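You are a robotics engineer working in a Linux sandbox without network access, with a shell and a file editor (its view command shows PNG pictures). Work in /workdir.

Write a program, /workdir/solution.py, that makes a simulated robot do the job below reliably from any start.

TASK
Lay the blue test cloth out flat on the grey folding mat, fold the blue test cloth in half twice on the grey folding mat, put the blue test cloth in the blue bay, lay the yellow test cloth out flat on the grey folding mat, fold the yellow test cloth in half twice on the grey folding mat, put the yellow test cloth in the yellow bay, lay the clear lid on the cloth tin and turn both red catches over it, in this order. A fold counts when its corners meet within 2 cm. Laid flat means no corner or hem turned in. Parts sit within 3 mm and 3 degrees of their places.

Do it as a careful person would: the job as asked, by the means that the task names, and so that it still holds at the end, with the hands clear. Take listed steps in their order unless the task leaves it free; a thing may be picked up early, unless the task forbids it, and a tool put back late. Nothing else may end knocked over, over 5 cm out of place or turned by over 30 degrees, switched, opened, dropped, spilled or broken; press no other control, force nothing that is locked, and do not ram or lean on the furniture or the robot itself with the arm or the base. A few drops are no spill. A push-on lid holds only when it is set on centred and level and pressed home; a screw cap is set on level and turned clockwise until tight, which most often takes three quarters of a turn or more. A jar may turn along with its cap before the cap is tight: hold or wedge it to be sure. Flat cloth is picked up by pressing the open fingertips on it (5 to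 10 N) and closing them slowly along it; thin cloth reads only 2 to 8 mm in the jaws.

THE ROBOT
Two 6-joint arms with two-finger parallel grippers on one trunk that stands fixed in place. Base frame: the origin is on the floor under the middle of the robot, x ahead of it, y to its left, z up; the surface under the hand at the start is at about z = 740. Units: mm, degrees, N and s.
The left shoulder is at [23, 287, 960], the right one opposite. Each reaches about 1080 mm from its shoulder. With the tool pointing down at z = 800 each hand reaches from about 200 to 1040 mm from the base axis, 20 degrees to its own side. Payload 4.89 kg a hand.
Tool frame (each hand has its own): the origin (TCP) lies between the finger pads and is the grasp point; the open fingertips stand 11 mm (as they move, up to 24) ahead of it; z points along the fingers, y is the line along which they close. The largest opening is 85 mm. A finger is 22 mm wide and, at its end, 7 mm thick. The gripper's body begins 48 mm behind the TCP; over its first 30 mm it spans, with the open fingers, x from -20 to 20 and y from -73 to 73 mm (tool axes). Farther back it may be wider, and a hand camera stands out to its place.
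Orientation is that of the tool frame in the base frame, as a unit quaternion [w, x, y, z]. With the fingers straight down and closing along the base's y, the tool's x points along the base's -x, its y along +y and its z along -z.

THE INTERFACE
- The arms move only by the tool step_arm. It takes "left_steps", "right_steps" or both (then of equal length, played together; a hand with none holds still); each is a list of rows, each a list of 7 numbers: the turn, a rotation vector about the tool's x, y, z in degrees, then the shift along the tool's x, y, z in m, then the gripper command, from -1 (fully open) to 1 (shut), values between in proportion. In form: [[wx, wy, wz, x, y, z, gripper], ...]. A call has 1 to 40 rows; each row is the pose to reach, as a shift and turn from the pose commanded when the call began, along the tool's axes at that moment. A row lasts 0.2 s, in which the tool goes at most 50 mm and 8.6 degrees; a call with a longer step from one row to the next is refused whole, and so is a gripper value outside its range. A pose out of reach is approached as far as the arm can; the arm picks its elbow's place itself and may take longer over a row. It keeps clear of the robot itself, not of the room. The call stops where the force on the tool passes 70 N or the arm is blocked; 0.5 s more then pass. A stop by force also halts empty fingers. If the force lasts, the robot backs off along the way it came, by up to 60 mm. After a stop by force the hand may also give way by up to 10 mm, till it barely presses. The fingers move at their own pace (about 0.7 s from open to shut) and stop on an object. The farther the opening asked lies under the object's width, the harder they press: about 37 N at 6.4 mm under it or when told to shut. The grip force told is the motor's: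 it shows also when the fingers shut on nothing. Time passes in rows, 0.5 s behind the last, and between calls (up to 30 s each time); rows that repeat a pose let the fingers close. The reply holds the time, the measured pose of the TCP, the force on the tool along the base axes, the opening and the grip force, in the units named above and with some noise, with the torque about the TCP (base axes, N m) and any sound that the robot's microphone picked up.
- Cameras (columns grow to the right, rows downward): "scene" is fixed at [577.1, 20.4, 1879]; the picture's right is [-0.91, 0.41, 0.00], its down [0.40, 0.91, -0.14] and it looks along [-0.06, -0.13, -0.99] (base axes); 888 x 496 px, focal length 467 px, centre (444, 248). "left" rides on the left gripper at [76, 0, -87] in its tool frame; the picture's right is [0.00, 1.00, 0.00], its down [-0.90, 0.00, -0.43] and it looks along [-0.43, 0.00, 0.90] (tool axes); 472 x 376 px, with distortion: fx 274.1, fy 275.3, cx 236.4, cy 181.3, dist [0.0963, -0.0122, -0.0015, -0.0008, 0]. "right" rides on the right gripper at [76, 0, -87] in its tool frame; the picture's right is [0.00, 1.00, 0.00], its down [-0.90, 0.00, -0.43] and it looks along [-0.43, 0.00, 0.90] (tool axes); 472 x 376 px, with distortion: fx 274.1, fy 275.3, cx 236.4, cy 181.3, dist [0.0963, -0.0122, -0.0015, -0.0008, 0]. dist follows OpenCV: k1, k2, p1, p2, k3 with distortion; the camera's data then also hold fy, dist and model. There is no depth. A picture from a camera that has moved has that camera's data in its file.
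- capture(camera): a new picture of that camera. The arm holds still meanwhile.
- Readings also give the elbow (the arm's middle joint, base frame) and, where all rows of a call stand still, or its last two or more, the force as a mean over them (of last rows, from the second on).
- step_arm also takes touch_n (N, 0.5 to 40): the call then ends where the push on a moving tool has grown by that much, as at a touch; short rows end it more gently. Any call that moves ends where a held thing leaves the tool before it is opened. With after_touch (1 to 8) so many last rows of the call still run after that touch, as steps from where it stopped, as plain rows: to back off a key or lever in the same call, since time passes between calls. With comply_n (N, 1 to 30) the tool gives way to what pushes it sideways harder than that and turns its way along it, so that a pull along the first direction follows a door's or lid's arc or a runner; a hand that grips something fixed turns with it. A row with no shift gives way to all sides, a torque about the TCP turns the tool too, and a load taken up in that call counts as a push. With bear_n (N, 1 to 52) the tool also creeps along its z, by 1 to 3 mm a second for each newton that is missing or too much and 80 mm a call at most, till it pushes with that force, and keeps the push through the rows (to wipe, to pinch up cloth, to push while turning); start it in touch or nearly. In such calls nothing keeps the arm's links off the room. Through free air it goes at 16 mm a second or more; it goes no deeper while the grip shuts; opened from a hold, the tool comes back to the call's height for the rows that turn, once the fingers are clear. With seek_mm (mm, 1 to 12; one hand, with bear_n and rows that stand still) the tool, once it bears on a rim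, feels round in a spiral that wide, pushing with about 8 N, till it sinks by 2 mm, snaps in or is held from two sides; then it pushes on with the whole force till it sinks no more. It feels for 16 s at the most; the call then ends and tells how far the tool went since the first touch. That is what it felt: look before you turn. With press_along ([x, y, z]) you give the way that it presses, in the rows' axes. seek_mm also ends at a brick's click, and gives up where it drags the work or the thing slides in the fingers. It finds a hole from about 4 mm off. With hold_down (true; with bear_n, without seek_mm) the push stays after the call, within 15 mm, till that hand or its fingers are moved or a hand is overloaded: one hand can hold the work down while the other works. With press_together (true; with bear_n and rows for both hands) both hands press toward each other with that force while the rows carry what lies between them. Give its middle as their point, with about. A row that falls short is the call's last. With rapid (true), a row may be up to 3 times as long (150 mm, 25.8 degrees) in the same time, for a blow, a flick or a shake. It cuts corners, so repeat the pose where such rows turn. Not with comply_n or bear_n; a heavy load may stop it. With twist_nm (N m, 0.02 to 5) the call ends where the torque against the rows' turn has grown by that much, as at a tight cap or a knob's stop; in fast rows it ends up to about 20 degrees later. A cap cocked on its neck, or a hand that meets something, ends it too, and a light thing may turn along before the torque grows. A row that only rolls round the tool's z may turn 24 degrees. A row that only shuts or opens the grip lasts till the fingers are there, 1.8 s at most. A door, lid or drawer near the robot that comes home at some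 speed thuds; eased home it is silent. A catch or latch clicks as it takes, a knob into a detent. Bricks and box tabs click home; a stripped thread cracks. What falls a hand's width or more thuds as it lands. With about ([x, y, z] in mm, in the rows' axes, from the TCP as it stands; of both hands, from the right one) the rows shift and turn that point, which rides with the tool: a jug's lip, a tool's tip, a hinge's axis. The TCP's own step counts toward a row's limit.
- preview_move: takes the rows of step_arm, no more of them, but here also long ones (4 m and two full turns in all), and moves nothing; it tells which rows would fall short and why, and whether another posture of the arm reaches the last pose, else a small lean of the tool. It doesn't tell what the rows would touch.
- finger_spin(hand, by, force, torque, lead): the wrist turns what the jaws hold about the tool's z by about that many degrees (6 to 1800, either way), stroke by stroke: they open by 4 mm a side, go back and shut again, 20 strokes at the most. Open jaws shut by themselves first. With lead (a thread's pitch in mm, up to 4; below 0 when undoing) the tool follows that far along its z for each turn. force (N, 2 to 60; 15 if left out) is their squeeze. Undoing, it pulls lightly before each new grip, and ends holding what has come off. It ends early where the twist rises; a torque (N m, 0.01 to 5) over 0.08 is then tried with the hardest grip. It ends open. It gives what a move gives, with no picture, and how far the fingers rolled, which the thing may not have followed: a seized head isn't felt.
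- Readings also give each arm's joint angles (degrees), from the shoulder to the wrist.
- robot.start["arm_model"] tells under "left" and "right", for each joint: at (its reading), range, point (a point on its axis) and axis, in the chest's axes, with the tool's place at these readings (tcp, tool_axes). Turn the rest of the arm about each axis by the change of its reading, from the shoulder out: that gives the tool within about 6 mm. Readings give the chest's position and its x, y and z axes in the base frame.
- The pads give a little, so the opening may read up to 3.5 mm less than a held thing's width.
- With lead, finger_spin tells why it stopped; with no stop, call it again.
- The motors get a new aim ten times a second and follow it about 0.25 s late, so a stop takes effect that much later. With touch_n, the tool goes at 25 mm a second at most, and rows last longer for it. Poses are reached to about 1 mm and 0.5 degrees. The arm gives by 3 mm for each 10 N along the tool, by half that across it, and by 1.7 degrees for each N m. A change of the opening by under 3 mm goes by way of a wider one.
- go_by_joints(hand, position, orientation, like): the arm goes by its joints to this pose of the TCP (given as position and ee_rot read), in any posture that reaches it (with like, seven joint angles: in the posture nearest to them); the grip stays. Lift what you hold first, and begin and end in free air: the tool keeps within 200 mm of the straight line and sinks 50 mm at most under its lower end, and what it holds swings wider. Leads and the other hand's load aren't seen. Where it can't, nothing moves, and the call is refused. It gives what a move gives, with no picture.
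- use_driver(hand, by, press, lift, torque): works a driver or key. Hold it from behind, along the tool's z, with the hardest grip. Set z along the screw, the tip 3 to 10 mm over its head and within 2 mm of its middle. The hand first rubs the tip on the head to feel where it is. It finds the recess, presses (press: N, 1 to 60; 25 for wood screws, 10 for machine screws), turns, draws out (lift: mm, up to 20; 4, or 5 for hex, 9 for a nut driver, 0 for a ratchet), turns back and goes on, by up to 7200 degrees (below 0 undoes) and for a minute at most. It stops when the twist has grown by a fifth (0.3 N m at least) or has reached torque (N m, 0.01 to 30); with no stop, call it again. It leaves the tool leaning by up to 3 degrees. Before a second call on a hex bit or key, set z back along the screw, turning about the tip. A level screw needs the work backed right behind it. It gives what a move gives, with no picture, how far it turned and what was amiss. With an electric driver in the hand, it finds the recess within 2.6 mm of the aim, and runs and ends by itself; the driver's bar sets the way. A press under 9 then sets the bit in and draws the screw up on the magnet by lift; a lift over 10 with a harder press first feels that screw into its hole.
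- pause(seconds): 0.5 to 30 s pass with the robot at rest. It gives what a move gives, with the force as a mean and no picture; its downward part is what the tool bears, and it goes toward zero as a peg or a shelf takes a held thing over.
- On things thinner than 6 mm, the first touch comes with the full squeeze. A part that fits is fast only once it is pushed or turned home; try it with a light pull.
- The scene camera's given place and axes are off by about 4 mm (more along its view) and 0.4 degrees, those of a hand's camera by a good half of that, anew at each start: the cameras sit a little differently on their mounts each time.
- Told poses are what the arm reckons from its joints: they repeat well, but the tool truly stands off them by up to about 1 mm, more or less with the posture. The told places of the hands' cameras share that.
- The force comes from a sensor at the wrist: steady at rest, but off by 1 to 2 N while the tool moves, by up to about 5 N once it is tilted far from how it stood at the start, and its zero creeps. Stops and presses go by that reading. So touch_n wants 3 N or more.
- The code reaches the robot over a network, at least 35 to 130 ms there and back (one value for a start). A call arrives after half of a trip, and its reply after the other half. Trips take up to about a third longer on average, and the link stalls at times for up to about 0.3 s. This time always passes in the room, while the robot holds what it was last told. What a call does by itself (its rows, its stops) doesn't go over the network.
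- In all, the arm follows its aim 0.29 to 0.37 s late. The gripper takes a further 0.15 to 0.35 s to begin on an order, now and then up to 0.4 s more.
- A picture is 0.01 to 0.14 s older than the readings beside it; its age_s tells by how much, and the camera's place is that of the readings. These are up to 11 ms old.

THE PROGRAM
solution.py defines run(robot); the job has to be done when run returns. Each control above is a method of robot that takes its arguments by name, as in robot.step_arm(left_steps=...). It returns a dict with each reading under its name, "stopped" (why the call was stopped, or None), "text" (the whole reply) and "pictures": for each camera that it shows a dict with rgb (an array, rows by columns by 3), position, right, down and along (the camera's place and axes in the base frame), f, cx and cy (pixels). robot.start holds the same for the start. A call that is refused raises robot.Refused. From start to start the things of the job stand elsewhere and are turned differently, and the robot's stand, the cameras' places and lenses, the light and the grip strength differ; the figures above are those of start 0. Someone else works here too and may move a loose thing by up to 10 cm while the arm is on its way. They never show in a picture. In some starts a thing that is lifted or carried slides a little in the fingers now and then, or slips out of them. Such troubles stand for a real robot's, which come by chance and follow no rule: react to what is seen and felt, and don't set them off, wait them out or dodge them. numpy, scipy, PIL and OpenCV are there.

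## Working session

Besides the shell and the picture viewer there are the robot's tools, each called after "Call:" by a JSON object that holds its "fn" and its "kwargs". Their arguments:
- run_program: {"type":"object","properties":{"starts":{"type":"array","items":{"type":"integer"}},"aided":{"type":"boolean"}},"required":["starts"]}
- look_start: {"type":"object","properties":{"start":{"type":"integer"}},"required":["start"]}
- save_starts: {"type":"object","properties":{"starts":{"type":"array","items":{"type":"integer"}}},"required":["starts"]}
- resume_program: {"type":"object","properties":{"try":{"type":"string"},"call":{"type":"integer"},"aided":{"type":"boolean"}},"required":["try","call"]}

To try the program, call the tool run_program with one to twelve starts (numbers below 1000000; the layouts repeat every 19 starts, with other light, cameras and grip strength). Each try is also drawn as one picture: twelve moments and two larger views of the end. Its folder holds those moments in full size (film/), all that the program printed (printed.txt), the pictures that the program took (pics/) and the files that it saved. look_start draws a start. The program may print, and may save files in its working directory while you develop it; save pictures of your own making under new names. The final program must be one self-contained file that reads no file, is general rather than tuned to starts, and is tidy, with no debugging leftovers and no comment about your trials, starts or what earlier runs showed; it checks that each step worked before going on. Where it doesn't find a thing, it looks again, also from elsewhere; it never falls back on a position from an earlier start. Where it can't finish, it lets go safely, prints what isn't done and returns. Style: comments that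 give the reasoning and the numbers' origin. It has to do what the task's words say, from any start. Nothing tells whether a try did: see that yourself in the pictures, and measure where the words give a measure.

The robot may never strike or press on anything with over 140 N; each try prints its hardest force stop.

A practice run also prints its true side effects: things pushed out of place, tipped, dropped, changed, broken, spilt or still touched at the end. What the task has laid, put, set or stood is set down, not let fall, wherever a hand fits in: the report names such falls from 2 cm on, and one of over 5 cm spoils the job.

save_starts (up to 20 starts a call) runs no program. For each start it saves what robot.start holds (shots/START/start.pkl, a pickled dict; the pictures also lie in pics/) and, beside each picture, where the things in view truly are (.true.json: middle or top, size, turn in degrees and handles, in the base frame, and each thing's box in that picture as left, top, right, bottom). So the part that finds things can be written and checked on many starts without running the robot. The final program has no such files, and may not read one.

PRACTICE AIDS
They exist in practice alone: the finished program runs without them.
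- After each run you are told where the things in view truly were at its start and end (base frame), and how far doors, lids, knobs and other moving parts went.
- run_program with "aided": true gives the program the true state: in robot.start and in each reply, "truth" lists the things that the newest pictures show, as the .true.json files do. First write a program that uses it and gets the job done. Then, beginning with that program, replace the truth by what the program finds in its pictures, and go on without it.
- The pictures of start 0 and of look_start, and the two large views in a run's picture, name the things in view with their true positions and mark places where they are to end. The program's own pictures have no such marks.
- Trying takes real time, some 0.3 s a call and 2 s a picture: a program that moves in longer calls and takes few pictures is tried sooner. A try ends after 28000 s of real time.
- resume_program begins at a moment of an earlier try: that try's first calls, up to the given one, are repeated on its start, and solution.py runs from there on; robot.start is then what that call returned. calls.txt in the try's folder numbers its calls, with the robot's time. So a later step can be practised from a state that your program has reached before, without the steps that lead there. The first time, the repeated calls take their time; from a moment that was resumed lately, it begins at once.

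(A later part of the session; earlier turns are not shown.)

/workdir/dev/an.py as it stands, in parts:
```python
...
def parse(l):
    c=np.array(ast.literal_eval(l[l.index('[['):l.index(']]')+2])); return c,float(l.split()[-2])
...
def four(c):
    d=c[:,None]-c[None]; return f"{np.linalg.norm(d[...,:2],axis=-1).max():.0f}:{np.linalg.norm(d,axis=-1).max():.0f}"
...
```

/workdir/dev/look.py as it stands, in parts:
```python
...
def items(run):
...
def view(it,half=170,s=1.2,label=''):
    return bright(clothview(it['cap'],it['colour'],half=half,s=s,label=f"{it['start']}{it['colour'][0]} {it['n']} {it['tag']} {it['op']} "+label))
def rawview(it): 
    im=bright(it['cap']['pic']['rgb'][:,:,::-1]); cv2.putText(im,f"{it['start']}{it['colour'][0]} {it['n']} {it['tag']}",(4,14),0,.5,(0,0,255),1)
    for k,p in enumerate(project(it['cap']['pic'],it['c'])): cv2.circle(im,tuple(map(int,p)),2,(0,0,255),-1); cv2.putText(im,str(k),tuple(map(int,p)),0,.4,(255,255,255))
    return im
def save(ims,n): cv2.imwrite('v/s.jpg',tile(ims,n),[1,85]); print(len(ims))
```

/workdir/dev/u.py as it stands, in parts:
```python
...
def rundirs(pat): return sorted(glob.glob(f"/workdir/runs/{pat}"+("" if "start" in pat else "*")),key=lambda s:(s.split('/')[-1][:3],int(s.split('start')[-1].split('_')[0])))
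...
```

Call:
{"fn": "run_program", "kwargs": {"starts": [10,11,12,13,14,15,16,0,2,7,9,18], "aided": true}}

```text
start 10: the program ran to its end; ended at 338 s after 151 calls; force stops 0; side effects: none; picture: runs/041_start10/film.png
truly, at the start (base frame, mm): blue test cloth middle [809.0, 7.0, 754.0], its own corners [[713.0, 11.0, 741.0], [683.0, -36.0, 741.0], [858.0, -115.0, 764.0], [896.0, 82.0, 745.0]], 40% lying open; grey folding mat top [495.0, -132.0, 742.0], turned -90.0 degrees; blue bay top [450.0, -492.0, 744.0], turned -90.0 degrees; yellow test cloth middle [851.0, -303.0, 755.0], its own corners [[837.0, -253.0, 740.0], [784.0, -328.0, 752.0], [892.0, -421.0, 741.0], [931.0, -278.0, 741.0]], 28% lying open; yellow bay top [630.0, -492.0, 744.0], turned -90.0 degrees; clear tin lid middle [507.0, 126.0, 759.0], turned -166.0 degrees; cloth tin middle [540.0, -492.0, 765.0], turned -90.0 degrees; back turn catch middle [732.0, -488.0, 800.0], turned to 0.0 degrees (shut 0.0, open 90.0); front turn catch middle [348.0, -488.0, 800.0], turned to -0.0 degrees (shut 0.0, open 90.0)
truly, at the end (base frame, mm): blue test cloth middle [447.0, -499.0, 749.0], its own corners [[511.0, -464.0, 759.0], [489.0, -418.0, 754.0], [506.0, -433.0, 749.0], [505.0, -431.0, 745.0]], 26% lying open; grey folding mat top [495.0, -132.0, 742.0], turned -90.0 degrees; blue bay top [450.0, -492.0, 744.0], turned -90.0 degrees; yellow test cloth middle [616.0, -474.0, 757.0], its own corners [[670.0, -415.0, 745.0], [687.0, -564.0, 761.0], [701.0, -554.0, 751.0], [671.0, -431.0, 745.0]], 30% lying open; yellow bay top [630.0, -492.0, 744.0], turned -90.0 degrees; clear tin lid middle [502.0, 230.0, 757.0], turned -90.0 degrees; front turn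 catch middle [348.0, -488.0, 800.0], turned to 0.0 degrees (shut 0.0, open 90.0); cloth tin middle [540.0, -492.0, 765.0], turned -90.0 degrees; back turn catch middle [732.0, -488.0, 800.0], turned to 0.0 degrees (shut 0.0, open 90.0)
truly, parts that move: back turn catch turns from 0 (shut) to 90 (open) degrees: 0 at the start, 0 to 0 on the way, 0 at the end; front turn catch turns from 0 (shut) to 90 (open) degrees: -0 at the start, -0 to -0 on the way, 0 at the end

start 11: the program ran to its end; ended at 369 s after 161 calls; force stops 0; side effects: none; picture: runs/041_start11/film.png
truly, at the start (base frame, mm): blue test cloth middle [909.0, 57.0, 754.0], its own corners [[813.0, 61.0, 741.0], [783.0, 14.0, 741.0], [958.0, -65.0, 764.0], [996.0, 132.0, 745.0]], 40% lying open; grey folding mat top [595.0, -82.0, 742.0], turned -90.0 degrees; blue bay top [550.0, -442.0, 744.0], turned -90.0 degrees; yellow test cloth middle [959.0, -198.0, 755.0], its own corners [[952.0, -151.0, 741.0], [881.0, -191.0, 759.0], [962.0, -324.0, 741.0], [1038.0, -199.0, 741.0]], 27% lying open; yellow bay top [730.0, -442.0, 744.0], turned -90.0 degrees; clear tin lid middle [708.0, 286.0, 757.0], turned 98.0 degrees; cloth tin middle [640.0, -442.0, 765.0], turned -90.0 degrees; front turn catch middle [448.0, -438.0, 800.0], turned to -0.0 degrees (shut 0.0, open 90.0); back turn catch middle [832.0, -438.0, 800.0], turned to 0.0 degrees (shut 0.0, open 90.0)
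truly, at the end (base frame, mm): blue test cloth middle [547.0, -405.0, 758.0], its own corners [[617.0, -410.0, 770.0], [552.0, -319.0, 812.0], [586.0, -336.0, 796.0], [606.0, -354.0, 757.0]], 27% lying open; grey folding mat top [595.0, -82.0, 742.0], turned -90.0 degrees; blue bay top [550.0, -442.0, 744.0], turned -90.0 degrees; yellow test cloth middle [722.0, -396.0, 766.0], its own corners [[701.0, -320.0, 743.0], [743.0, -332.0, 757.0], [762.0, -518.0, 746.0], [745.0, -509.0, 775.0]], 30% lying open; yellow bay top [730.0, -442.0, 744.0], turned -90.0 degrees; clear tin lid middle [708.0, 286.0, 757.0], turned 98.0 degrees; front turn catch middle [448.0, -438.0, 800.0], turned to 0.0 degrees (shut 0.0, open 90.0); cloth tin middle [640.0, -442.0, 765.0], turned -90.0 degrees; back turn catch middle [832.0, -438.0, 800.0], turned to 0.0 degrees (shut 0.0, open 90.0)
truly, parts that move: front turn catch turns from 0 (shut) to 90 (open) degrees: -0 at the start, -0 to -0 on the way, 0 at the end; back turn catch turns from 0 (shut) to 90 (open) degrees: 0 at the start, 0 to 0 on the way, 0 at the end

start 12: the program ran to its end; ended at 419 s after 177 calls; force stops 0; side effects: none; picture: runs/041_start12/film.png
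truly, at the start (base frame, mm): blue test cloth middle [847.0, -9.0, 757.0], its own corners [[756.0, -13.0, 741.0], [760.0, -91.0, 741.0], [868.0, -118.0, 743.0], [964.0, 81.0, 743.0]], 40% lying open; grey folding mat top [495.0, -182.0, 742.0], turned -90.0 degrees; blue bay top [450.0, -542.0, 744.0], turned -90.0 degrees; yellow test cloth middle [796.0, -295.0, 756.0], its own corners [[789.0, -234.0, 740.0], [718.0, -294.0, 756.0], [820.0, -417.0, 741.0], [882.0, -293.0, 741.0]], 28% lying open; yellow bay top [630.0, -542.0, 744.0], turned -90.0 degrees; clear tin lid middle [527.0, 79.0, 759.0], turned 161.0 degrees; front turn catch middle [348.0, -538.0, 800.0], turned to -0.0 degrees (shut 0.0, open 90.0); cloth tin middle [540.0, -542.0, 765.0], turned -90.0 degrees; back turn catch middle [732.0, -538.0, 800.0], turned to 0.0 degrees (shut 0.0, open 90.0)
truly, at the end (base frame, mm): blue test cloth middle [444.0, -510.0, 761.0], its own corners [[445.0, -599.0, 769.0], [523.0, -577.0, 747.0], [524.0, -468.0, 747.0], [516.0, -454.0, 769.0]], 28% lying open; grey folding mat top [495.0, -182.0, 742.0], turned -90.0 degrees; blue bay top [450.0, -542.0, 744.0], turned -90.0 degrees; yellow test cloth middle [634.0, -542.0, 751.0], its own corners [[692.0, -467.0, 749.0], [695.0, -500.0, 755.0], [698.0, -475.0, 761.0], [694.0, -487.0, 746.0]], 25% lying open; yellow bay top [630.0, -542.0, 744.0], turned -90.0 degrees; clear tin lid middle [503.0, 183.0, 757.0], turned 90.0 degrees; front turn catch middle [348.0, -538.0, 800.0], turned to 0.0 degrees (shut 0.0, open 90.0); cloth tin middle [540.0, -542.0, 765.0], turned -90.0 degrees; back turn catch middle [732.0, -538.0, 800.0], turned to 0.0 degrees (shut 0.0, open 90.0)
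truly, parts that move: front turn catch turns from 0 (shut) to 90 (open) degrees: -0 at the start, -0 to -0 on the way, 0 at the end; back turn catch turns from 0 (shut) to 90 (open) degrees: 0 at the start, 0 to 0 on the way, 0 at the end

start 13: the program ran to its end; ended at 412 s after 173 calls; force stops 0; side effects: none; picture: runs/041_start13/film.png
truly, at the start (base frame, mm): blue test cloth middle [887.0, 69.0, 755.0], its own corners [[797.0, 79.0, 741.0], [808.0, -7.0, 741.0], [912.0, -24.0, 741.0], [1024.0, 121.0, 742.0]], 36% lying open; grey folding mat top [545.0, -82.0, 742.0], turned -90.0 degrees; blue bay top [500.0, -442.0, 744.0], turned -90.0 degrees; yellow test cloth middle [919.0, -206.0, 761.0], its own corners [[910.0, -151.0, 754.0], [866.0, -249.0, 741.0], [972.0, -317.0, 741.0], [994.0, -158.0, 741.0]], 25% lying open; yellow bay top [680.0, -442.0, 744.0], turned -90.0 degrees; clear tin lid middle [562.0, 241.0, 758.0], turned 90.0 degrees; cloth tin middle [590.0, -442.0, 765.0], turned -90.0 degrees; front turn catch middle [398.0, -438.0, 800.0], turned to -0.0 degrees (shut 0.0, open 90.0); back turn catch middle [782.0, -438.0, 800.0], turned to 0.0 degrees (shut 0.0, open 90.0)
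truly, at the end (base frame, mm): blue test cloth middle [496.0, -442.0, 750.0], its own corners [[559.0, -396.0, 749.0], [548.0, -365.0, 749.0], [574.0, -398.0, 750.0], [558.0, -376.0, 745.0]], 26% lying open; grey folding mat top [545.0, -82.0, 742.0], turned -90.0 degrees; blue bay top [500.0, -442.0, 744.0], turned -90.0 degrees; yellow test cloth middle [682.0, -429.0, 749.0], its own corners [[746.0, -380.0, 755.0], [733.0, -358.0, 749.0], [742.0, -358.0, 748.0], [739.0, -364.0, 745.0]], 26% lying open; yellow bay top [680.0, -442.0, 744.0], turned -90.0 degrees; clear tin lid middle [562.0, 241.0, 758.0], turned 90.0 degrees; front turn catch middle [398.0, -438.0, 800.0], turned to 0.0 degrees (shut 0.0, open 90.0); cloth tin middle [590.0, -442.0, 765.0], turned -90.0 degrees; back turn catch middle [782.0, -438.0, 800.0], turned to 0.0 degrees (shut 0.0, open 90.0)
truly, parts that move: front turn catch turns from 0 (shut) to 90 (open) degrees: -0 at the start, -0 to -0 on the way, 0 at the end; back turn catch turns from 0 (shut) to 90 (open) degrees: 0 at the start, 0 to 0 on the way, 0 at the end

start 14: the program ran to its end; ended at 446 s after 191 calls; force stops 2, the hardest at 70 N; side effects: none; picture: runs/041_start14/film.png
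truly, at the start (base frame, mm): blue test cloth middle [809.0, 57.0, 754.0], its own corners [[713.0, 61.0, 741.0], [683.0, 14.0, 741.0], [858.0, -65.0, 764.0], [896.0, 132.0, 745.0]], 40% lying open; grey folding mat top [495.0, -82.0, 742.0], turned -90.0 degrees; blue bay top [450.0, -442.0, 744.0], turned -90.0 degrees; yellow test cloth middle [839.0, -202.0, 754.0], its own corners [[796.0, -133.0, 753.0], [770.0, -228.0, 748.0], [889.0, -316.0, 742.0], [905.0, -159.0, 741.0]], 32% lying open; yellow bay top [630.0, -442.0, 744.0], turned -90.0 degrees; clear tin lid middle [683.0, 293.0, 757.0], turned 90.0 degrees; back turn catch middle [732.0, -438.0, 800.0], turned to 0.0 degrees (shut 0.0, open 90.0); cloth tin middle [540.0, -442.0, 765.0], turned -90.0 degrees; front turn catch middle [348.0, -438.0, 800.0], turned to -0.0 degrees (shut 0.0, open 90.0)
truly, at the end (base frame, mm): blue test cloth middle [454.0, -433.0, 753.0], its own corners [[495.0, -515.0, 750.0], [527.0, -512.0, 750.0], [482.0, -511.0, 745.0], [515.0, -390.0, 744.0]], 27% lying open; grey folding mat top [495.0, -82.0, 742.0], turned -90.0 degrees; blue bay top [450.0, -442.0, 744.0], turned -90.0 degrees; yellow test cloth middle [622.0, -360.0, 765.0], its own corners [[691.0, -257.0, 747.0], [501.0, -254.0, 743.0], [566.0, -344.0, 789.0], [604.0, -470.0, 746.0]], 47% lying open; yellow bay top [630.0, -442.0, 744.0], turned -90.0 degrees; clear tin lid middle [683.0, 293.0, 757.0], turned 90.0 degrees; front turn catch middle [348.0, -438.0, 800.0], turned to -0.0 degrees (shut 0.0, open 90.0); cloth tin middle [540.0, -442.0, 765.0], turned -90.0 degrees; back turn catch middle [732.0, -438.0, 800.0], turned to 0.0 degrees (shut 0.0, open 90.0)
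truly, parts that move: back turn catch turns from 0 (shut) to 90 (open) degrees: 0 at the start, 0 to 0 on the way, 0 at the end; front turn catch turns from 0 (shut) to 90 (open) degrees: -0 at the start, -0 to -0 on the way, -0 at the end

start 15: the program ran to its end; ended at 373 s after 159 calls; force stops 0; side effects: none; picture: runs/041_start15/film.png
truly, at the start (base frame, mm): blue test cloth middle [859.0, 57.0, 754.0], its own corners [[763.0, 61.0, 741.0], [733.0, 14.0, 741.0], [908.0, -65.0, 764.0], [946.0, 132.0, 745.0]], 40% lying open; grey folding mat top [545.0, -82.0, 742.0], turned -90.0 degrees; blue bay top [500.0, -442.0, 744.0], turned -90.0 degrees; yellow test cloth middle [898.0, -245.0, 754.0], its own corners [[877.0, -188.0, 740.0], [816.0, -260.0, 754.0], [954.0, -347.0, 741.0], [977.0, -232.0, 741.0]], 28% lying open; yellow bay top [680.0, -442.0, 744.0], turned -90.0 degrees; clear tin lid middle [650.0, 274.0, 757.0], turned -84.0 degrees; front turn catch middle [398.0, -438.0, 800.0], turned to -0.0 degrees (shut 0.0, open 90.0); cloth tin middle [590.0, -442.0, 765.0], turned -90.0 degrees; back turn catch middle [782.0, -438.0, 800.0], turned to 0.0 degrees (shut 0.0, open 90.0)
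truly, at the end (base frame, mm): blue test cloth middle [507.0, -425.0, 755.0], its own corners [[584.0, -369.0, 745.0], [522.0, -520.0, 749.0], [554.0, -514.0, 745.0], [530.0, -510.0, 745.0]], 26% lying open; grey folding mat top [545.0, -82.0, 742.0], turned -90.0 degrees; blue bay top [500.0, -442.0, 744.0], turned -90.0 degrees; yellow test cloth middle [665.0, -438.0, 750.0], its own corners [[728.0, -368.0, 747.0], [716.0, -389.0, 767.0], [758.0, -473.0, 745.0], [691.0, -354.0, 763.0]], 30% lying open; yellow bay top [680.0, -442.0, 744.0], turned -90.0 degrees; clear tin lid middle [650.0, 274.0, 757.0], turned -84.0 degrees; front turn catch middle [398.0, -438.0, 800.0], turned to 0.0 degrees (shut 0.0, open 90.0); cloth tin middle [590.0, -442.0, 765.0], turned -90.0 degrees; back turn catch middle [782.0, -438.0, 800.0], turned to 0.0 degrees (shut 0.0, open 90.0)
truly, parts that move: front turn catch turns from 0 (shut) to 90 (open) degrees: -0 at the start, -0 to -0 on the way, 0 at the end; back turn catch turns from 0 (shut) to 90 (open) degrees: 0 at the start, 0 to 0 on the way, 0 at the end

start 16: the program ran to its end; ended at 449 s after 192 calls; force stops 0; side effects: none; picture: runs/041_start16/film.png
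truly, at the start (base frame, mm): blue test cloth middle [759.0, 31.0, 755.0], its own corners [[669.0, 41.0, 741.0], [680.0, -29.0, 741.0], [808.0, -88.0, 745.0], [884.0, 72.0, 747.0]], 35% lying open; grey folding mat top [445.0, -82.0, 742.0], turned -90.0 degrees; blue bay top [400.0, -442.0, 744.0], turned -90.0 degrees; yellow test cloth middle [781.0, -218.0, 757.0], its own corners [[761.0, -162.0, 741.0], [714.0, -238.0, 765.0], [810.0, -343.0, 741.0], [861.0, -201.0, 741.0]], 28% lying open; yellow bay top [580.0, -442.0, 744.0], turned -90.0 degrees; clear tin lid middle [545.0, 304.0, 757.0], turned -93.0 degrees; front turn catch middle [298.0, -438.0, 800.0], turned to -0.0 degrees (shut 0.0, open 90.0); cloth tin middle [490.0, -442.0, 765.0], turned -90.0 degrees; back turn catch middle [682.0, -438.0, 800.0], turned to 0.0 degrees (shut 0.0, open 90.0)
truly, at the end (base frame, mm): blue test cloth middle [390.0, -436.0, 751.0], its own corners [[445.0, -354.0, 749.0], [430.0, -500.0, 760.0], [439.0, -359.0, 770.0], [457.0, -388.0, 745.0]], 27% lying open; grey folding mat top [445.0, -82.0, 742.0], turned -90.0 degrees; blue bay top [400.0, -442.0, 744.0], turned -90.0 degrees; yellow test cloth middle [566.0, -408.0, 766.0], its own corners [[652.0, -475.0, 745.0], [613.0, -327.0, 780.0], [528.0, -298.0, 743.0], [602.0, -354.0, 762.0]], 32% lying open; yellow bay top [580.0, -442.0, 744.0], turned -90.0 degrees; clear tin lid middle [545.0, 304.0, 757.0], turned -93.0 degrees; front turn catch middle [298.0, -438.0, 800.0], turned to 0.0 degrees (shut 0.0, open 90.0); cloth tin middle [490.0, -442.0, 765.0], turned -90.0 degrees; back turn catch middle [682.0, -438.0, 800.0], turned to 0.0 degrees (shut 0.0, open 90.0)
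truly, parts that move: front turn catch turns from 0 (shut) to 90 (open) degrees: -0 at the start, -0 to -0 on the way, 0 at the end; back turn catch turns from 0 (shut) to 90 (open) degrees: 0 at the start, 0 to 0 on the way, 0 at the end

start 0: the program ran to its end; ended at 439 s after 188 calls; force stops 0; side effects: none; picture: runs/041_start0/film.png
truly, at the start (base frame, mm): blue test cloth middle [859.0, 57.0, 754.0], its own corners [[763.0, 61.0, 741.0], [733.0, 14.0, 741.0], [908.0, -65.0, 764.0], [946.0, 132.0, 745.0]], 40% lying open; grey folding mat top [545.0, -82.0, 742.0], turned -90.0 degrees; blue bay top [500.0, -442.0, 744.0], turned -90.0 degrees; yellow test cloth middle [867.0, -191.0, 761.0], its own corners [[837.0, -119.0, 756.0], [829.0, -224.0, 741.0], [920.0, -296.0, 741.0], [948.0, -167.0, 741.0]], 27% lying open; yellow bay top [680.0, -442.0, 744.0], turned -90.0 degrees; clear tin lid middle [659.0, 292.0, 757.0], turned 89.0 degrees; front turn catch middle [398.0, -438.0, 800.0], turned to -0.0 degrees (shut 0.0, open 90.0); cloth tin middle [590.0, -442.0, 765.0], turned -90.0 degrees; back turn catch middle [782.0, -438.0, 800.0], turned to 0.0 degrees (shut 0.0, open 90.0)
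truly, at the end (base frame, mm): blue test cloth middle [479.0, -410.0, 758.0], its own corners [[476.0, -512.0, 747.0], [551.0, -374.0, 768.0], [568.0, -361.0, 755.0], [560.0, -358.0, 750.0]], 25% lying open; grey folding mat top [545.0, -82.0, 742.0], turned -90.0 degrees; blue bay top [500.0, -442.0, 744.0], turned -90.0 degrees; yellow test cloth middle [679.0, -450.0, 750.0], its own corners [[739.0, -382.0, 745.0], [726.0, -390.0, 746.0], [716.0, -367.0, 761.0], [744.0, -396.0, 745.0]], 26% lying open; yellow bay top [680.0, -442.0, 744.0], turned -90.0 degrees; clear tin lid middle [659.0, 292.0, 757.0], turned 89.0 degrees; front turn catch middle [398.0, -438.0, 800.0], turned to 0.0 degrees (shut 0.0, open 90.0); cloth tin middle [590.0, -442.0, 765.0], turned -90.0 degrees; back turn catch middle [782.0, -438.0, 800.0], turned to 0.0 degrees (shut 0.0, open 90.0)
truly, parts that move: front turn catch turns from 0 (shut) to 90 (open) degrees: -0 at the start, -0 to -0 on the way, 0 at the end; back turn catch turns from 0 (shut) to 90 (open) degrees: 0 at the start, 0 to 0 on the way, 0 at the end

start 2: the program ran to its end; ended at 561 s after 238 calls; force stops 1, the hardest at 70 N; side effects: none; picture: runs/041_start2/film.png
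truly, at the start (base frame, mm): blue test cloth middle [853.0, -5.0, 757.0], its own corners [[763.0, 23.0, 741.0], [775.0, -55.0, 741.0], [885.0, -102.0, 741.0], [982.0, 28.0, 745.0]], 34% lying open; grey folding mat top [495.0, -132.0, 742.0], turned -90.0 degrees; blue bay top [450.0, -492.0, 744.0], turned -90.0 degrees; yellow test cloth middle [783.0, -250.0, 758.0], its own corners [[771.0, -199.0, 740.0], [716.0, -281.0, 741.0], [828.0, -365.0, 741.0], [863.0, -224.0, 741.0]], 28% lying open; yellow bay top [630.0, -492.0, 744.0], turned -90.0 degrees; clear tin lid middle [539.0, 127.0, 759.0], turned 171.0 degrees; back turn catch middle [732.0, -488.0, 800.0], turned to 0.0 degrees (shut 0.0, open 90.0); cloth tin middle [540.0, -492.0, 765.0], turned -90.0 degrees; front turn catch middle [348.0, -488.0, 800.0], turned to -0.0 degrees (shut 0.0, open 90.0)
truly, at the end (base frame, mm): blue test cloth middle [449.0, -449.0, 766.0], its own corners [[505.0, -379.0, 786.0], [460.0, -575.0, 755.0], [490.0, -575.0, 746.0], [499.0, -388.0, 800.0]], 30% lying open; grey folding mat top [495.0, -132.0, 742.0], turned -90.0 degrees; blue bay top [450.0, -492.0, 744.0], turned -90.0 degrees; yellow test cloth middle [629.0, -504.0, 751.0], its own corners [[680.0, -422.0, 754.0], [691.0, -452.0, 747.0], [667.0, -421.0, 746.0], [691.0, -440.0, 750.0]], 25% lying open; yellow bay top [630.0, -492.0, 744.0], turned -90.0 degrees; clear tin lid middle [501.0, 232.0, 757.0], turned 90.0 degrees; front turn catch middle [348.0, -488.0, 800.0], turned to 0.0 degrees (shut 0.0, open 90.0); cloth tin middle [540.0, -492.0, 765.0], turned -90.0 degrees; back turn catch middle [732.0, -488.0, 800.0], turned to 0.0 degrees (shut 0.0, open 90.0)
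truly, parts that move: back turn catch turns from 0 (shut) to 90 (open) degrees: 0 at the start, 0 to 0 on the way, 0 at the end; front turn catch turns from 0 (shut) to 90 (open) degrees: -0 at the start, -0 to -0 on the way, 0 at the end

start 7: the program ran to its end; ended at 478 s after 208 calls; force stops 0; side effects: none; picture: runs/041_start7/film.png
truly, at the start (base frame, mm): blue test cloth middle [849.0, 50.0, 756.0], its own corners [[763.0, 72.0, 741.0], [780.0, 2.0, 741.0], [875.0, -48.0, 741.0], [972.0, 54.0, 747.0]], 31% lying open; grey folding mat top [495.0, -82.0, 742.0], turned -90.0 degrees; blue bay top [450.0, -442.0, 744.0], turned -90.0 degrees; yellow test cloth middle [864.0, -249.0, 758.0], its own corners [[855.0, -185.0, 740.0], [789.0, -264.0, 754.0], [903.0, -365.0, 741.0], [942.0, -220.0, 741.0]], 30% lying open; yellow bay top [630.0, -442.0, 744.0], turned -90.0 degrees; clear tin lid middle [509.0, 184.0, 759.0], turned -165.0 degrees; back turn catch middle [732.0, -438.0, 800.0], turned to 0.0 degrees (shut 0.0, open 90.0); cloth tin middle [540.0, -442.0, 765.0], turned -90.0 degrees; front turn catch middle [348.0, -438.0, 800.0], turned to -0.0 degrees (shut 0.0, open 90.0)
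truly, at the end (base frame, mm): blue test cloth middle [442.0, -423.0, 758.0], its own corners [[503.0, -501.0, 774.0], [513.0, -465.0, 757.0], [513.0, -400.0, 745.0], [505.0, -379.0, 745.0]], 27% lying open; grey folding mat top [495.0, -82.0, 742.0], turned -90.0 degrees; blue bay top [451.0, -448.0, 744.0], turned -92.0 degrees; yellow test cloth middle [610.0, -410.0, 763.0], its own corners [[686.0, -543.0, 748.0], [618.0, -388.0, 754.0], [580.0, -258.0, 743.0], [675.0, -345.0, 742.0]], 44% lying open; yellow bay top [631.0, -453.0, 744.0], turned -92.0 degrees; clear tin lid middle [503.0, 284.0, 757.0], turned -90.0 degrees; front turn catch middle [349.0, -440.0, 800.0], turned to 0.0 degrees (shut 0.0, open 90.0); cloth tin middle [541.0, -450.0, 765.0], turned -92.0 degrees; back turn catch middle [733.0, -452.0, 800.0], turned to 0.0 degrees (shut 0.0, open 90.0)
truly, parts that move: back turn catch turns from 0 (shut) to 90 (open) degrees: 0 at the start, 0 to 0 on the way, 0 at the end; front turn catch turns from 0 (shut) to 90 (open) degrees: -0 at the start, -0 to -0 on the way, 0 at the end

start 9: the program ran to its end; ended at 416 s after 177 calls; force stops 0; side effects: none; picture: runs/041_start9/film.png
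truly, at the start (base frame, mm): blue test cloth middle [772.0, -14.0, 756.0], its own corners [[679.0, 9.0, 741.0], [704.0, -57.0, 741.0], [792.0, -111.0, 741.0], [906.0, 26.0, 747.0]], 38% lying open; grey folding mat top [445.0, -132.0, 742.0], turned -90.0 degrees; blue bay top [400.0, -492.0, 744.0], turned -90.0 degrees; yellow test cloth middle [795.0, -276.0, 756.0], its own corners [[775.0, -221.0, 741.0], [724.0, -292.0, 762.0], [822.0, -392.0, 743.0], [876.0, -258.0, 741.0]], 30% lying open; yellow bay top [580.0, -492.0, 744.0], turned -90.0 degrees; clear tin lid middle [555.0, 242.0, 757.0], turned -89.0 degrees; back turn catch middle [682.0, -488.0, 800.0], turned to 0.0 degrees (shut 0.0, open 90.0); cloth tin middle [490.0, -492.0, 765.0], turned -90.0 degrees; front turn catch middle [298.0, -488.0, 800.0], turned to -0.0 degrees (shut 0.0, open 90.0)
truly, at the end (base frame, mm): blue test cloth middle [400.0, -490.0, 748.0], its own corners [[462.0, -417.0, 746.0], [460.0, -421.0, 745.0], [469.0, -452.0, 745.0], [455.0, -416.0, 750.0]], 27% lying open; grey folding mat top [445.0, -132.0, 742.0], turned -90.0 degrees; blue bay top [400.0, -492.0, 744.0], turned -90.0 degrees; yellow test cloth middle [591.0, -494.0, 752.0], its own corners [[659.0, -424.0, 750.0], [647.0, -450.0, 750.0], [636.0, -415.0, 757.0], [658.0, -450.0, 757.0]], 24% lying open; yellow bay top [580.0, -492.0, 744.0], turned -90.0 degrees; clear tin lid middle [555.0, 242.0, 757.0], turned -89.0 degrees; front turn catch middle [298.0, -488.0, 800.0], turned to 0.0 degrees (shut 0.0, open 90.0); cloth tin middle [490.0, -492.0, 765.0], turned -90.0 degrees; back turn catch middle [682.0, -488.0, 800.0], turned to 0.0 degrees (shut 0.0, open 90.0)
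truly, parts that move: back turn catch turns from 0 (shut) to 90 (open) degrees: 0 at the start, 0 to 0 on the way, 0 at the end; front turn catch turns from 0 (shut) to 90 (open) degrees: -0 at the start, -0 to -0 on the way, 0 at the end

start 18: the program ran to its end; ended at 479 s after 217 calls; force stops 0; side effects: none; picture: runs/041_start18/film.png
truly, at the start (base frame, mm): blue test cloth middle [913.0, 60.0, 757.0], its own corners [[839.0, 50.0, 741.0], [846.0, -21.0, 741.0], [952.0, -51.0, 741.0], [1021.0, 142.0, 749.0]], 34% lying open; grey folding mat top [545.0, -82.0, 742.0], turned -90.0 degrees; blue bay top [500.0, -442.0, 744.0], turned -90.0 degrees; yellow test cloth middle [882.0, -204.0, 759.0], its own corners [[863.0, -153.0, 741.0], [835.0, -242.0, 747.0], [938.0, -316.0, 741.0], [945.0, -177.0, 741.0]], 27% lying open; yellow bay top [680.0, -442.0, 744.0], turned -90.0 degrees; clear tin lid middle [670.0, 304.0, 757.0], turned -94.0 degrees; front turn catch middle [398.0, -438.0, 800.0], turned to -0.0 degrees (shut 0.0, open 90.0); cloth tin middle [590.0, -442.0, 765.0], turned -90.0 degrees; back turn catch middle [782.0, -438.0, 800.0], turned to 0.0 degrees (shut 0.0, open 90.0)
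truly, at the end (base frame, mm): blue test cloth middle [479.0, -414.0, 767.0], its own corners [[540.0, -504.0, 746.0], [508.0, -355.0, 760.0], [471.0, -291.0, 743.0], [507.0, -403.0, 754.0]], 34% lying open; grey folding mat top [545.0, -82.0, 742.0], turned -90.0 degrees; blue bay top [499.0, -448.0, 744.0], turned -89.0 degrees; yellow test cloth middle [683.0, -435.0, 753.0], its own corners [[734.0, -355.0, 759.0], [728.0, -383.0, 757.0], [750.0, -374.0, 745.0], [752.0, -387.0, 745.0]], 25% lying open; yellow bay top [679.0, -444.0, 744.0], turned -89.0 degrees; clear tin lid middle [670.0, 304.0, 757.0], turned -94.0 degrees; front turn catch middle [397.0, -445.0, 800.0], turned to 0.0 degrees (shut 0.0, open 90.0); cloth tin middle [589.0, -446.0, 765.0], turned -89.0 degrees; back turn catch middle [781.0, -438.0, 800.0], turned to 0.0 degrees (shut 0.0, open 90.0)
truly, parts that move: front turn catch turns from 0 (shut) to 90 (open) degrees: -0 at the start, -0 to -0 on the way, 0 at the end; back turn catch turns from 0 (shut) to 90 (open) degrees: 0 at the start, 0 to 0 on the way, 0 at the end
```

```bash
cd /workdir/dev; python3 an.py 041 inset2 step2 force2 side4 step4 bite4
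```

```text
0b 55 B>100 ~100 q44t-12>96 ~100 q44t0>97 ~100 
     z[3, 1, 1, 3] F1 4:4/3:3 b0 fold2 128:128 bay 177:177 inset2=65 step2=1.5 force2=11 side4=1 step4=2 bite4=38
0y 41 B>76 B>94 ~97 q27t0>94 ~99 
     z[4, 1, 1, 1] F1 5:5/5:6 #b85 fold2 269:269 b0 fold2 23:34 bay 40:43 inset2=45 step2=0.3 force2=7 side4=0 step4=2 bite4=38
2b 45 B>(slip)!45 B>68 h27t0>96 ~99 
     z[1, 1, 4, 11] F1 9:10/5:10 b88 fold2 273:273 b0 fold2 35:36 bay 201:203 inset2=45 step2=0.3 force2=11 side4=1 step4=2 bite4=46
2y (slip)!29 47 h27t0>71 B>94 ~98 q44t0>84 q27t-12>86 q27t0>97 ~100 
     z[3, 3, 7, 1] F1 6:6/3:3 (stop)b94 fold2 275:275 b94 fold2 272:272 b0 fold2 33:34 bay 39:39 inset2=45 step2=0.3 force2=11 side4=0 step4=0.5 bite4=46
7b 52 B>#83 h27t-12>93 (slip)~98 q27t-12>95 ~100 
     z[12, 1, 1, 1] F1 13:13/12:12 b0 fold2 21:34 bay 121:124 inset2=65 step2=1.5 force2=7 side4=1 step4=2 bite4=38
7y 42 B>78 B>88 ~94 q44t0>92 ~99 
     z[1, 1, 1, 3] F1 10:10/4:4 b96 fold2 282:282 b79 fold2 274:274 b90 fold2 265:265 bay 304:304 inset2=45 step2=0.3 force2=7 side4=0 step4=0.5 bite4=46
9b 37 B>65 h44t0>96 ~95 q27t-12>95 ~100 
     z[1, 1, 1, 8] F1 7:8/9:9 b0 fold2 13:13 bay 39:39 inset2=45 step2=1.5 force2=7 side4=0 step4=2 bite4=46
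9y 41 B>59 B>#71 B>96 ~99 q27t-12>99 
     z[1, 1, 1, 9] F1 9:16/21:21 b0 fold2 47:48 bay 41:41 inset2=65 step2=1.5 force2=11 side4=0 step4=2 bite4=46
10b 58 B>99 
     z[3, 1, 11, 11] F1 11:11/5:8 b0 fold2 53:53 bay 51:51 inset2=45 step2=0.3 force2=11 side4=0 step4=2 bite4=38
10y 41 B>94 ~97 q44t-12>93 ~100 
     z[1, 1, 1, 1] F1 10:11/4:4 b88 fold2 269:269 b0 fold2 26:31 bay 150:151 inset2=45 step2=1.5 force2=7 side4=1 step4=0.5 bite4=38
11b 51 B>96 ~100 
     z[1, 1, 1, 17] F1 4:4/1:3 b35 fold2 274:274 b0 fold2 131:132 bay 112:119 inset2=65 step2=0.3 force2=7 side4=0 step4=2 bite4=38
11y 62 h44t-12>66 B>97 ~100 
     z[1, 1, 11, 1] F1 1:2/4:4 b96 fold2 274:274 b100 fold2 278:278 b0 fold2 34:34 bay 207:207 inset2=45 step2=0.3 force2=7 side4=1 step4=0.5 bite4=46
12b 42 B>66 B>94 ~88 q44t0>96 ~99 
     z[7, 1, 3, 1] F1 5:10/2:5 b0 fold2 135:135 bay 161:161 inset2=65 step2=1.5 force2=11 side4=1 step4=0.5 bite4=46
12y 48 B>75 B>91 (slip)~92 q27t0>99 
     z[1, 1, 1, 1] F1 5:5/13:14 b0 fold2 20:27 bay 33:34 inset2=65 step2=1.5 force2=11 side4=0 step4=0.5 bite4=38
13b 59 B>68 B>96 ~96 q27t-12>95 ~99 
     z[5, 1, 5, 7] F1 1:1/4:18 b0 fold2 24:28 bay 42:42 inset2=45 step2=1.5 force2=7 side4=0 step4=0.5 bite4=46
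13y 50 B>95 ~96 q44t-12>97 ~99 q44t-12>98 
     z[4, 12, 1, 3] F1 8:14/13:13 b0 fold2 25:27 bay 26:26 inset2=65 step2=0.3 force2=7 side4=0 step4=0.5 bite4=38
14b 52 B>98 ~100 
     z[1, 6, 1, 10] F1 4:7/6:14 (stop)b92 fold2 263:263 b0 fold2 41:43 bay 127:127 inset2=45 step2=1.5 force2=11 side4=1 step4=2 bite4=46
14y #52 B>(reach)(reach)(reach)(reach)(reach)(stop)48 B>63 h27t-12>89 ~98 q44t-12>92 ~100 
     z[1, 1, 1, 1] F1 4:4/3:3 b94 fold2 271:271 b81 fold2 260:260 #b88 fold2 261:261 bay 239:239 inset2=45 step2=1.5 force2=7 side4=1 step4=2 bite4=46
15b 49 B>74 B>92 ~95 q27t-12>96 (slip)!
     z[7, 1, 14, 2] F1 252:252/232:232 
     z[7, 1, 14, 2] F1 8:8/9:9 b0 fold2 22:23 bay 163:163 inset2=45 step2=1.5 force2=11 side4=1 step4=0.5 bite4=46
15y 62 B>63 B>94 ~97 
     z[1, 1, 9, 10] F1 1:1/12:15 b0 fold2 130:130 bay 137:138 inset2=65 step2=0.3 force2=11 side4=0 step4=2 bite4=46
16b 60 B>71 B>!69 B>97 ~98 q44t-12>96 (slip)~96 q27t0>#99 
     z[7, 3, 1, 1] F1 6:6/4:4 b44 fold2 280:280 b0 fold2 147:148 bay 147:147 inset2=65 step2=0.3 force2=11 side4=0 step4=0.5 bite4=46
16y #45 B>88 q27t0>97 ~99 
     z[1, 1, 5, 1] F1 4:4/5:7 b0 fold2 118:119 bay 216:216 inset2=65 step2=0.3 force2=11 side4=0 step4=2 bite4=38
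18b 39 B>66 B>88 q44t-12>82 B>98 ~99 q44t0>97 ~99 
     z[7, 1, 7, 1] F1 6:7/17:17 b79 fold2 273:275 b88 fold2 280:281 #b98 fold2 286:286 #bay 224:224 inset2=65 step2=1.5 force2=7 side4=0 step4=0.5 bite4=46
18y 47 B>94 ~98 q27t0>98 ~99 
     z[1, 10, 1, 1] F1 1:2/3:4 b90 fold2 257:257 b0 fold2 38:41 bay 37:39 inset2=45 step2=1.5 force2=7 side4=0 step4=0.5 bite4=38
```

```bash
cd /workdir/dev; python3 - <<'E'
from look import *
its=[i for i in items('041') if i['tag']=='held2']
seen=set(); first=[]
for i in its:
    k=i['start']+i['colour']
    if k not in seen: seen.add(k); first.append(i)
save([cv2.resize(rawview(i),None,fx=.7,fy=.7,interpolation=cv2.INTER_AREA) for i in first],5)
E
```

```text
24
```

View /workdir/dev/v/s.jpg

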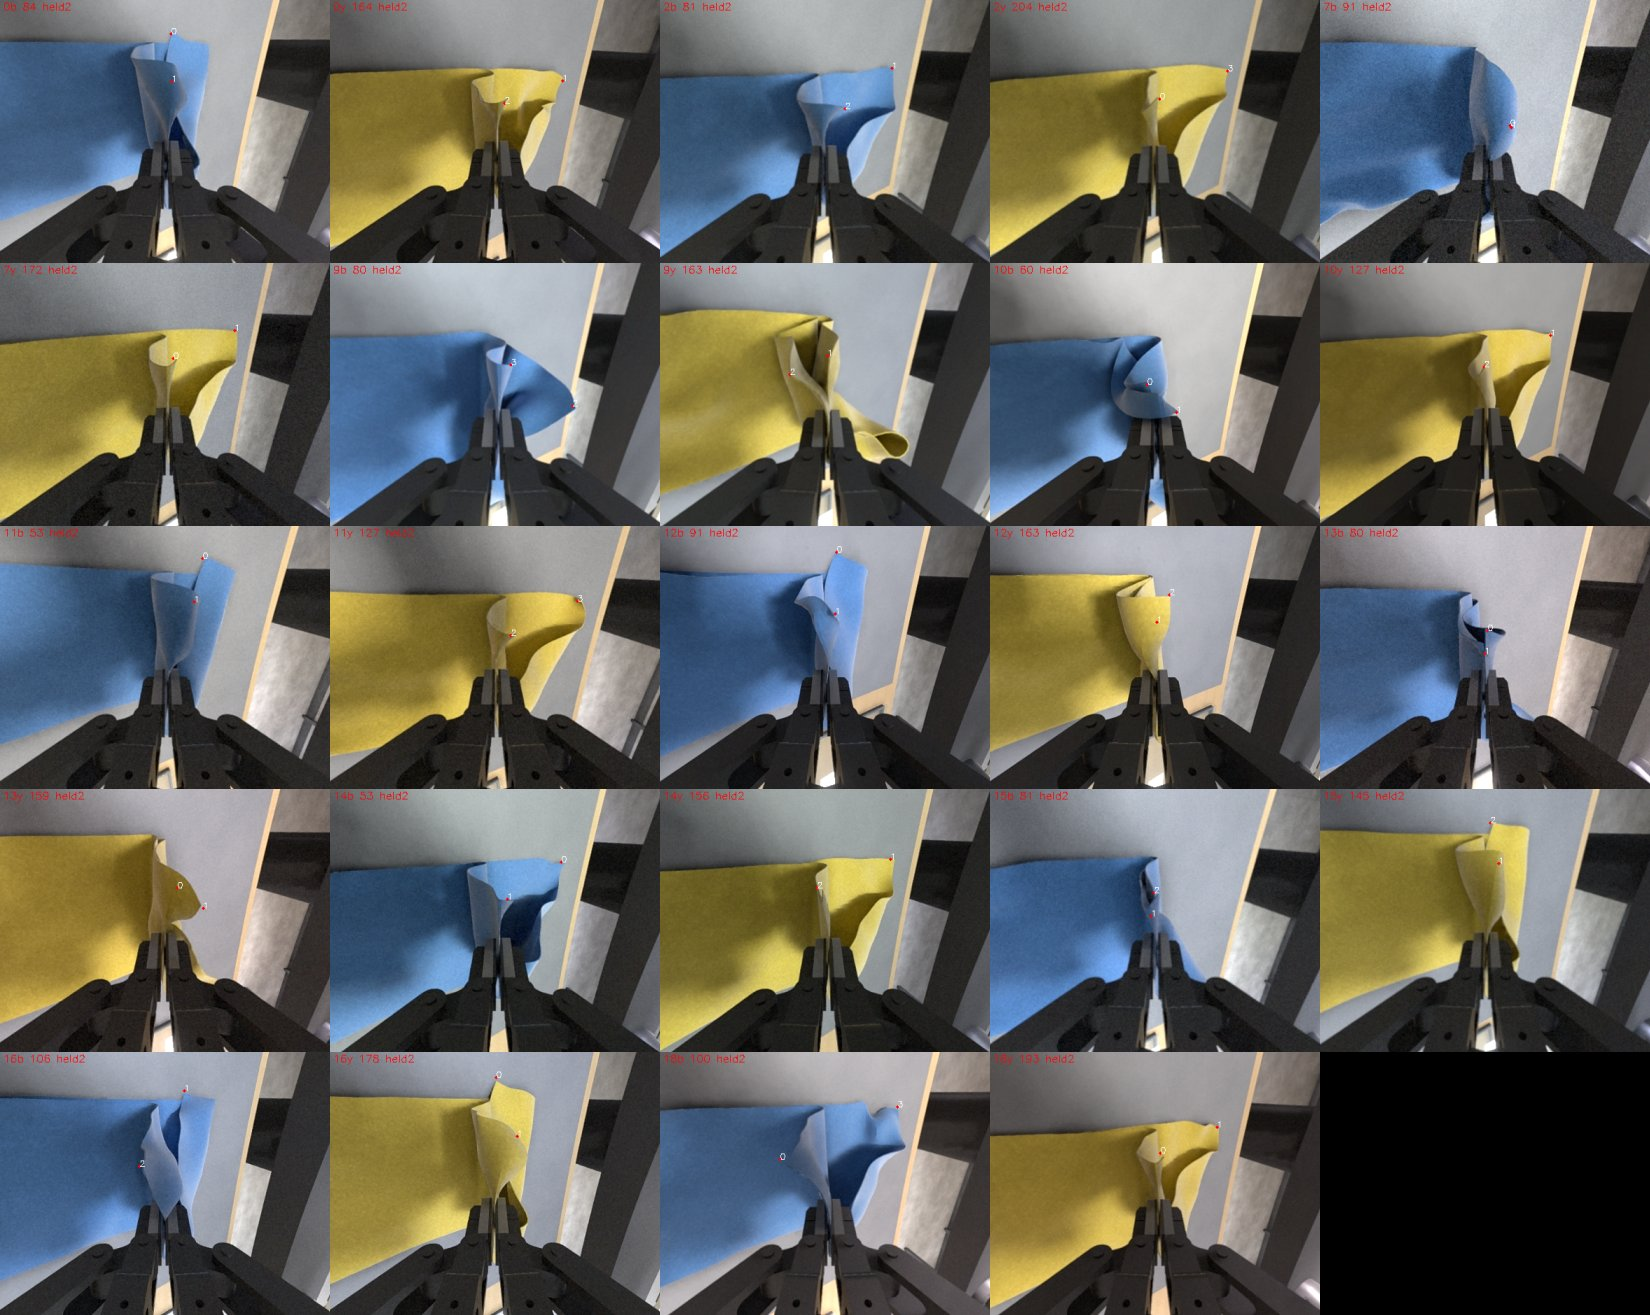

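```bash
cd /workdir/dev; cat > t16.py <<'E'
from an import *
rows=[]
for run in sys.argv[1:]:
  for d in rundirs(run):
    L=open(d+'/log.txt').read().split('\n'); flat=None; state=None
    for l in L:
        w=l.split()
        if not w: continue
        if l.startswith('KW'): kw=dict(x.split('=') for x in w[1:])
        if l.startswith('GRIP'): g=w[1]
        if l.startswith('FELT'): fe=w[1]
        if l.startswith('TRUE'):
            c,op=parse(l)
            if w[1].startswith(('it','smooth')): flat=c; fop=op
            if w[1]=='fold1': f1=c; first=True
            if w[1]=='held2' and first and fop>0.9:
                first=False
                near=np.argsort(flat[:,0])[:2]; bot,top=near[np.argsort(-flat[near,1])]
                rows.append((f1[top,0]-f1[bot,0],d[-9:].split('start')[1]+w[2][0],(f1[top]-f1[bot])[1],f1[bot,2]-742,f1[top,2]-742,'HELD' if c[bot,2]>775 else 'miss',g,fe,kw.get('step2'),kw.get('force2'),kw['inset2']))
for r in sorted(rows): print(*r)
E
python3 t16.py 041
```

```text
-10.0 10y -2.0 5.0 1.0 miss 2.0 2.9 1.5 7 45
-10.0 7y -1.0 1.0 2.0 miss 1.9 4.0 0.3 7 45
-9.0 2b -1.0 2.0 6.0 miss 1.9 5.3 0.3 11 45
-7.0 15b -4.0 4.0 4.0 HELD 2.9 1.6 1.5 11 45
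-6.0 2y 0.0 1.0 2.0 miss 1.9 5.2 0.3 11 45
-4.0 12y -3.0 1.0 1.0 HELD 2.9 3.0 1.5 11 65
-4.0 14y -1.0 1.0 1.0 miss 2.1 3.1 1.5 7 45
-4.0 7b -12.0 1.0 1.0 HELD 2.2 1.8 1.5 7 65
-3.0 9y -9.0 2.0 15.0 HELD 2.2 2.5 1.5 11 65
-2.0 18b -6.0 9.0 12.0 miss 1.9 3.2 1.5 7 65
-1.0 18y 1.0 1.0 3.0 miss 1.9 2.4 1.5 7 45
0.0 11y -1.0 11.0 13.0 miss 1.9 5.9 0.3 7 45
1.0 13b 0.0 1.0 2.0 HELD 2.3 4.5 1.5 7 45
1.0 15y -1.0 1.0 1.0 miss 1.9 5.6 0.3 11 65
1.0 16b -6.0 2.0 3.0 miss 2.1 4.9 0.3 11 65
2.0 0y -5.0 1.0 1.0 miss 11.5 4.6 0.3 7 45
2.0 14b 3.0 1.0 7.0 miss 2.3 2.5 1.5 11 45
3.0 11b -3.0 1.0 1.0 miss 1.9 3.2 0.3 7 65
4.0 0b 1.0 1.0 2.0 miss 2.3 1.4 1.5 11 65
4.0 16y -1.0 1.0 1.0 miss 2.1 4.4 0.3 11 65
5.0 12b -1.0 1.0 10.0 miss 2.1 1.6 1.5 11 65
6.0 10b -9.0 1.0 1.0 HELD 2.7 5.6 0.3 11 45
6.0 9b -4.0 1.0 5.0 HELD 2.5 2.6 1.5 7 45
7.0 13y 4.0 1.0 13.0 HELD 2.7 6.5 0.3 7 65
```

```bash
cd /workdir/dev; cat > t17.py <<'E'
from an import *
from collections import defaultdict
D=defaultdict(list)
for run in ('040','041'):
  for d in rundirs(run):
    L=open(d+'/log.txt').read().split('\n'); stage='x'; kw={}
    for i,l in enumerate(L):
        w=l.split()
        if not w: continue
        if l.startswith('KW'): kw=dict(x.split('=') for x in w[1:]); stage='pinch1'
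        if l.startswith('CHOICE'): stage='hem' if w[1]!='points' and 'final=V' not in l else 'x'
        if l.startswith('TRUE'):
            if w[1]=='fold1': stage='f2 step '+kw.get('step2','4.2')
            elif w[1]=='fold2': stage='f4 step '+kw.get('step4','8')+' side '+kw.get('side4','1') if float(four(parse(l)[0]).split(':')[0])<60 else 'x'
            elif w[1]!='held2': stage='x'
        if l.startswith('FELT') and stage!='x':
            m=re.search(r'r:\[([^\]]*)\] F\[([^\]]*)\] T\[([^\]]*)\] g([\d.]+)',L[i-1]); p=[float(x) for x in m.group(1).split(',')]; T=[float(x) for x in m.group(3).split(',')]
            n=sum(1 for k in (2,3,4) if 'step_arm 3 ' in L[i-k+1])
            m0=re.search(r'r:\[([^\]]*)\] F\[([^\]]*)\] T\[([^\]]*)\]',L[i-2-n]); T0=[float(x) for x in m0.group(3).split(',')] if m0 else [0,0]
            D[stage].append((float(w[-1]),p[2],n,T[0]-T0[0],T[1]-T0[1],float(m.group(4))))
            stage='x'
for k in sorted(D):
    a=np.array(D[k]); print(k,len(a),'F %.1f±%.1f z %.1f±%.1f extra %.1f Tx %.2f Ty %.2f±%.2f gap %.0f'%(a[:,0].mean(),a[:,0].std(),a[:,1].mean(),a[:,1].std(),a[:,2].mean(),a[:,3].mean(),a[:,4].mean(),a[:,4].std(),a[:,5].mean()))
E
python3 t17.py
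```

```text
f2 step 0.3 11 F 5.0±0.9 z 763.6±0.2 extra 0.0 Tx -0.02 Ty -0.11±0.06 gap 51
f2 step 1.5 14 F 2.8±1.2 z 763.9±0.4 extra 0.0 Tx -0.02 Ty -0.00±0.08 gap 50
f2 step 4.2 25 F 3.4±1.3 z 764.9±0.3 extra 0.2 Tx -0.01 Ty 0.08±0.07 gap 50
f4 step 0.5 side 0 5 F 6.1±0.6 z 763.8±1.0 extra 0.0 Tx -0.02 Ty -0.18±0.06 gap 54
f4 step 0.5 side 1 3 F 4.9±0.8 z 763.5±0.6 extra 0.0 Tx 0.14 Ty 0.05±0.01 gap 56
f4 step 2 side 0 4 F 3.1±0.2 z 763.2±0.7 extra 0.0 Tx 0.01 Ty 0.00±0.05 gap 54
f4 step 2 side 1 3 F 3.6±0.7 z 763.3±0.5 extra 0.0 Tx 0.05 Ty 0.02±0.05 gap 56
f4 step 8 side 1 7 F 2.2±0.8 z 765.4±0.8 extra 0.1 Tx -0.04 Ty 0.01±0.07 gap 56
hem 78 F 3.2±1.3 z 763.6±0.3 extra 0.2 Tx 0.01 Ty 0.02±0.09 gap 50
pinch1 44 F 5.3±1.3 z 765.0±0.4 extra 0.0 Tx -0.03 Ty 0.03±0.06 gap 45
```

```bash
cd /workdir/dev; cat > t18.py <<'E'
from look import *
from an import four
ims=[]; cur={}
for i in items('041'):
    k=i['start']+i['colour'][0]
    if i['tag'].startswith(('it','smooth')): cur=dict(flat=i['c'])
    if i['tag']=='fold1': cur['f1']=i
    if i['tag']=='fold2': cur['f2']=i
    if i['tag']=='bay':
        f=cur['flat']; near=np.argsort(f[:,0])[:2]; far=np.argsort(f[:,0])[2:]
        Bn,Tn=near[np.argsort(-f[near,1])]; Bf,Tf=far[np.argsort(-f[far,1])]
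        c=cur['f2']['c']
        if float(four(c).split(':')[0])>60: continue
        rel=lambda c:[(c[j]-np.r_[c[Bf,:2],742]).astype(int).tolist() for j in (Tf,Tn,Bn)]
        b=i['c']; R=np.array([[0,-1,0],[1,0,0],[0,0,1]])
        print(k,'f2',rel(c),'bay',rel(b@R))
        ims+= [view(cur['f2'],half=100,s=.75,label=four(c)),view(i,half=100,s=.75,label=four(b))]
save(ims,6)
E
python3 t18.py
```

```text
0y f2 [[-14, -3, 0], [8, -8, 25], [-4, -3, 12]] bay [[-14, -5, 3], [15, 23, 19], [-8, 13, 4]]
2b f2 [[-16, -9, 2], [19, -7, 10], [-4, -16, 10]] bay [[-9, 6, 58], [-196, 15, 4], [-196, 45, 13]]
2y f2 [[-8, -7, 3], [25, -10, 8], [1, -15, 11]] bay [[-31, -24, 5], [-1, -13, 12], [-19, -24, 8]]
7b f2 [[3, -14, 3], [-8, 4, 30], [-4, -1, 21]] bay [[-20, -8, 3], [-85, -10, 16], [-121, -2, 32]]
9b f2 [[-1, -9, 1], [7, -10, 2], [-2, -1, 4]] bay [[4, -2, 4], [5, 5, 8], [-31, -9, 3]]
9y f2 [[-26, -1, 13], [20, 10, 3], [-12, 6, 8]] bay [[-26, 1, 15], [9, 23, 15], [-26, 12, 8]]
10b f2 [[-4, -5, 4], [16, 22, 14], [-27, -9, 18]] bay [[-2, -1, 7], [13, 16, 12], [-33, -6, 17]]
10y f2 [[-13, -4, 1], [13, -2, 18], [-5, -3, 18]] bay [[-16, -1, 3], [-139, -31, 9], [-149, -17, 19]]
11y f2 [[-13, -16, 1], [21, -11, 1], [-9, -10, 2]] bay [[-12, -42, 15], [-198, -61, 4], [-189, -44, 33]]
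12y f2 [[-12, -8, 2], [8, -5, 20], [-11, -1, 14]] bay [[-20, -2, 4], [-8, -6, 19], [-33, -3, 13]]
13b f2 [[-13, -12, 6], [0, 8, 21], [-3, 1, 25]] bay [[-22, -16, 8], [11, 10, 7], [-20, -1, 7]]
13y f2 [[1, -15, 17], [15, 6, 27], [-1, 0, 24]] bay [[6, -3, 6], [6, 6, 7], [-16, -7, 13]]
14b f2 [[-10, -20, 5], [29, -7, 17], [-8, -6, 15]] bay [[-121, 33, 3], [-122, -12, 8], [-125, 20, 8]]
15b f2 [[-17, -11, 2], [-11, -5, 20], [-21, -6, 4]] bay [[-141, 54, 3], [-145, 30, 3], [-151, 62, 7]]
18y f2 [[-7, -7, 1], [28, 9, 14], [1, 25, 23]] bay [[-13, -2, 3], [19, 16, 17], [-9, 22, 15]]
30
```

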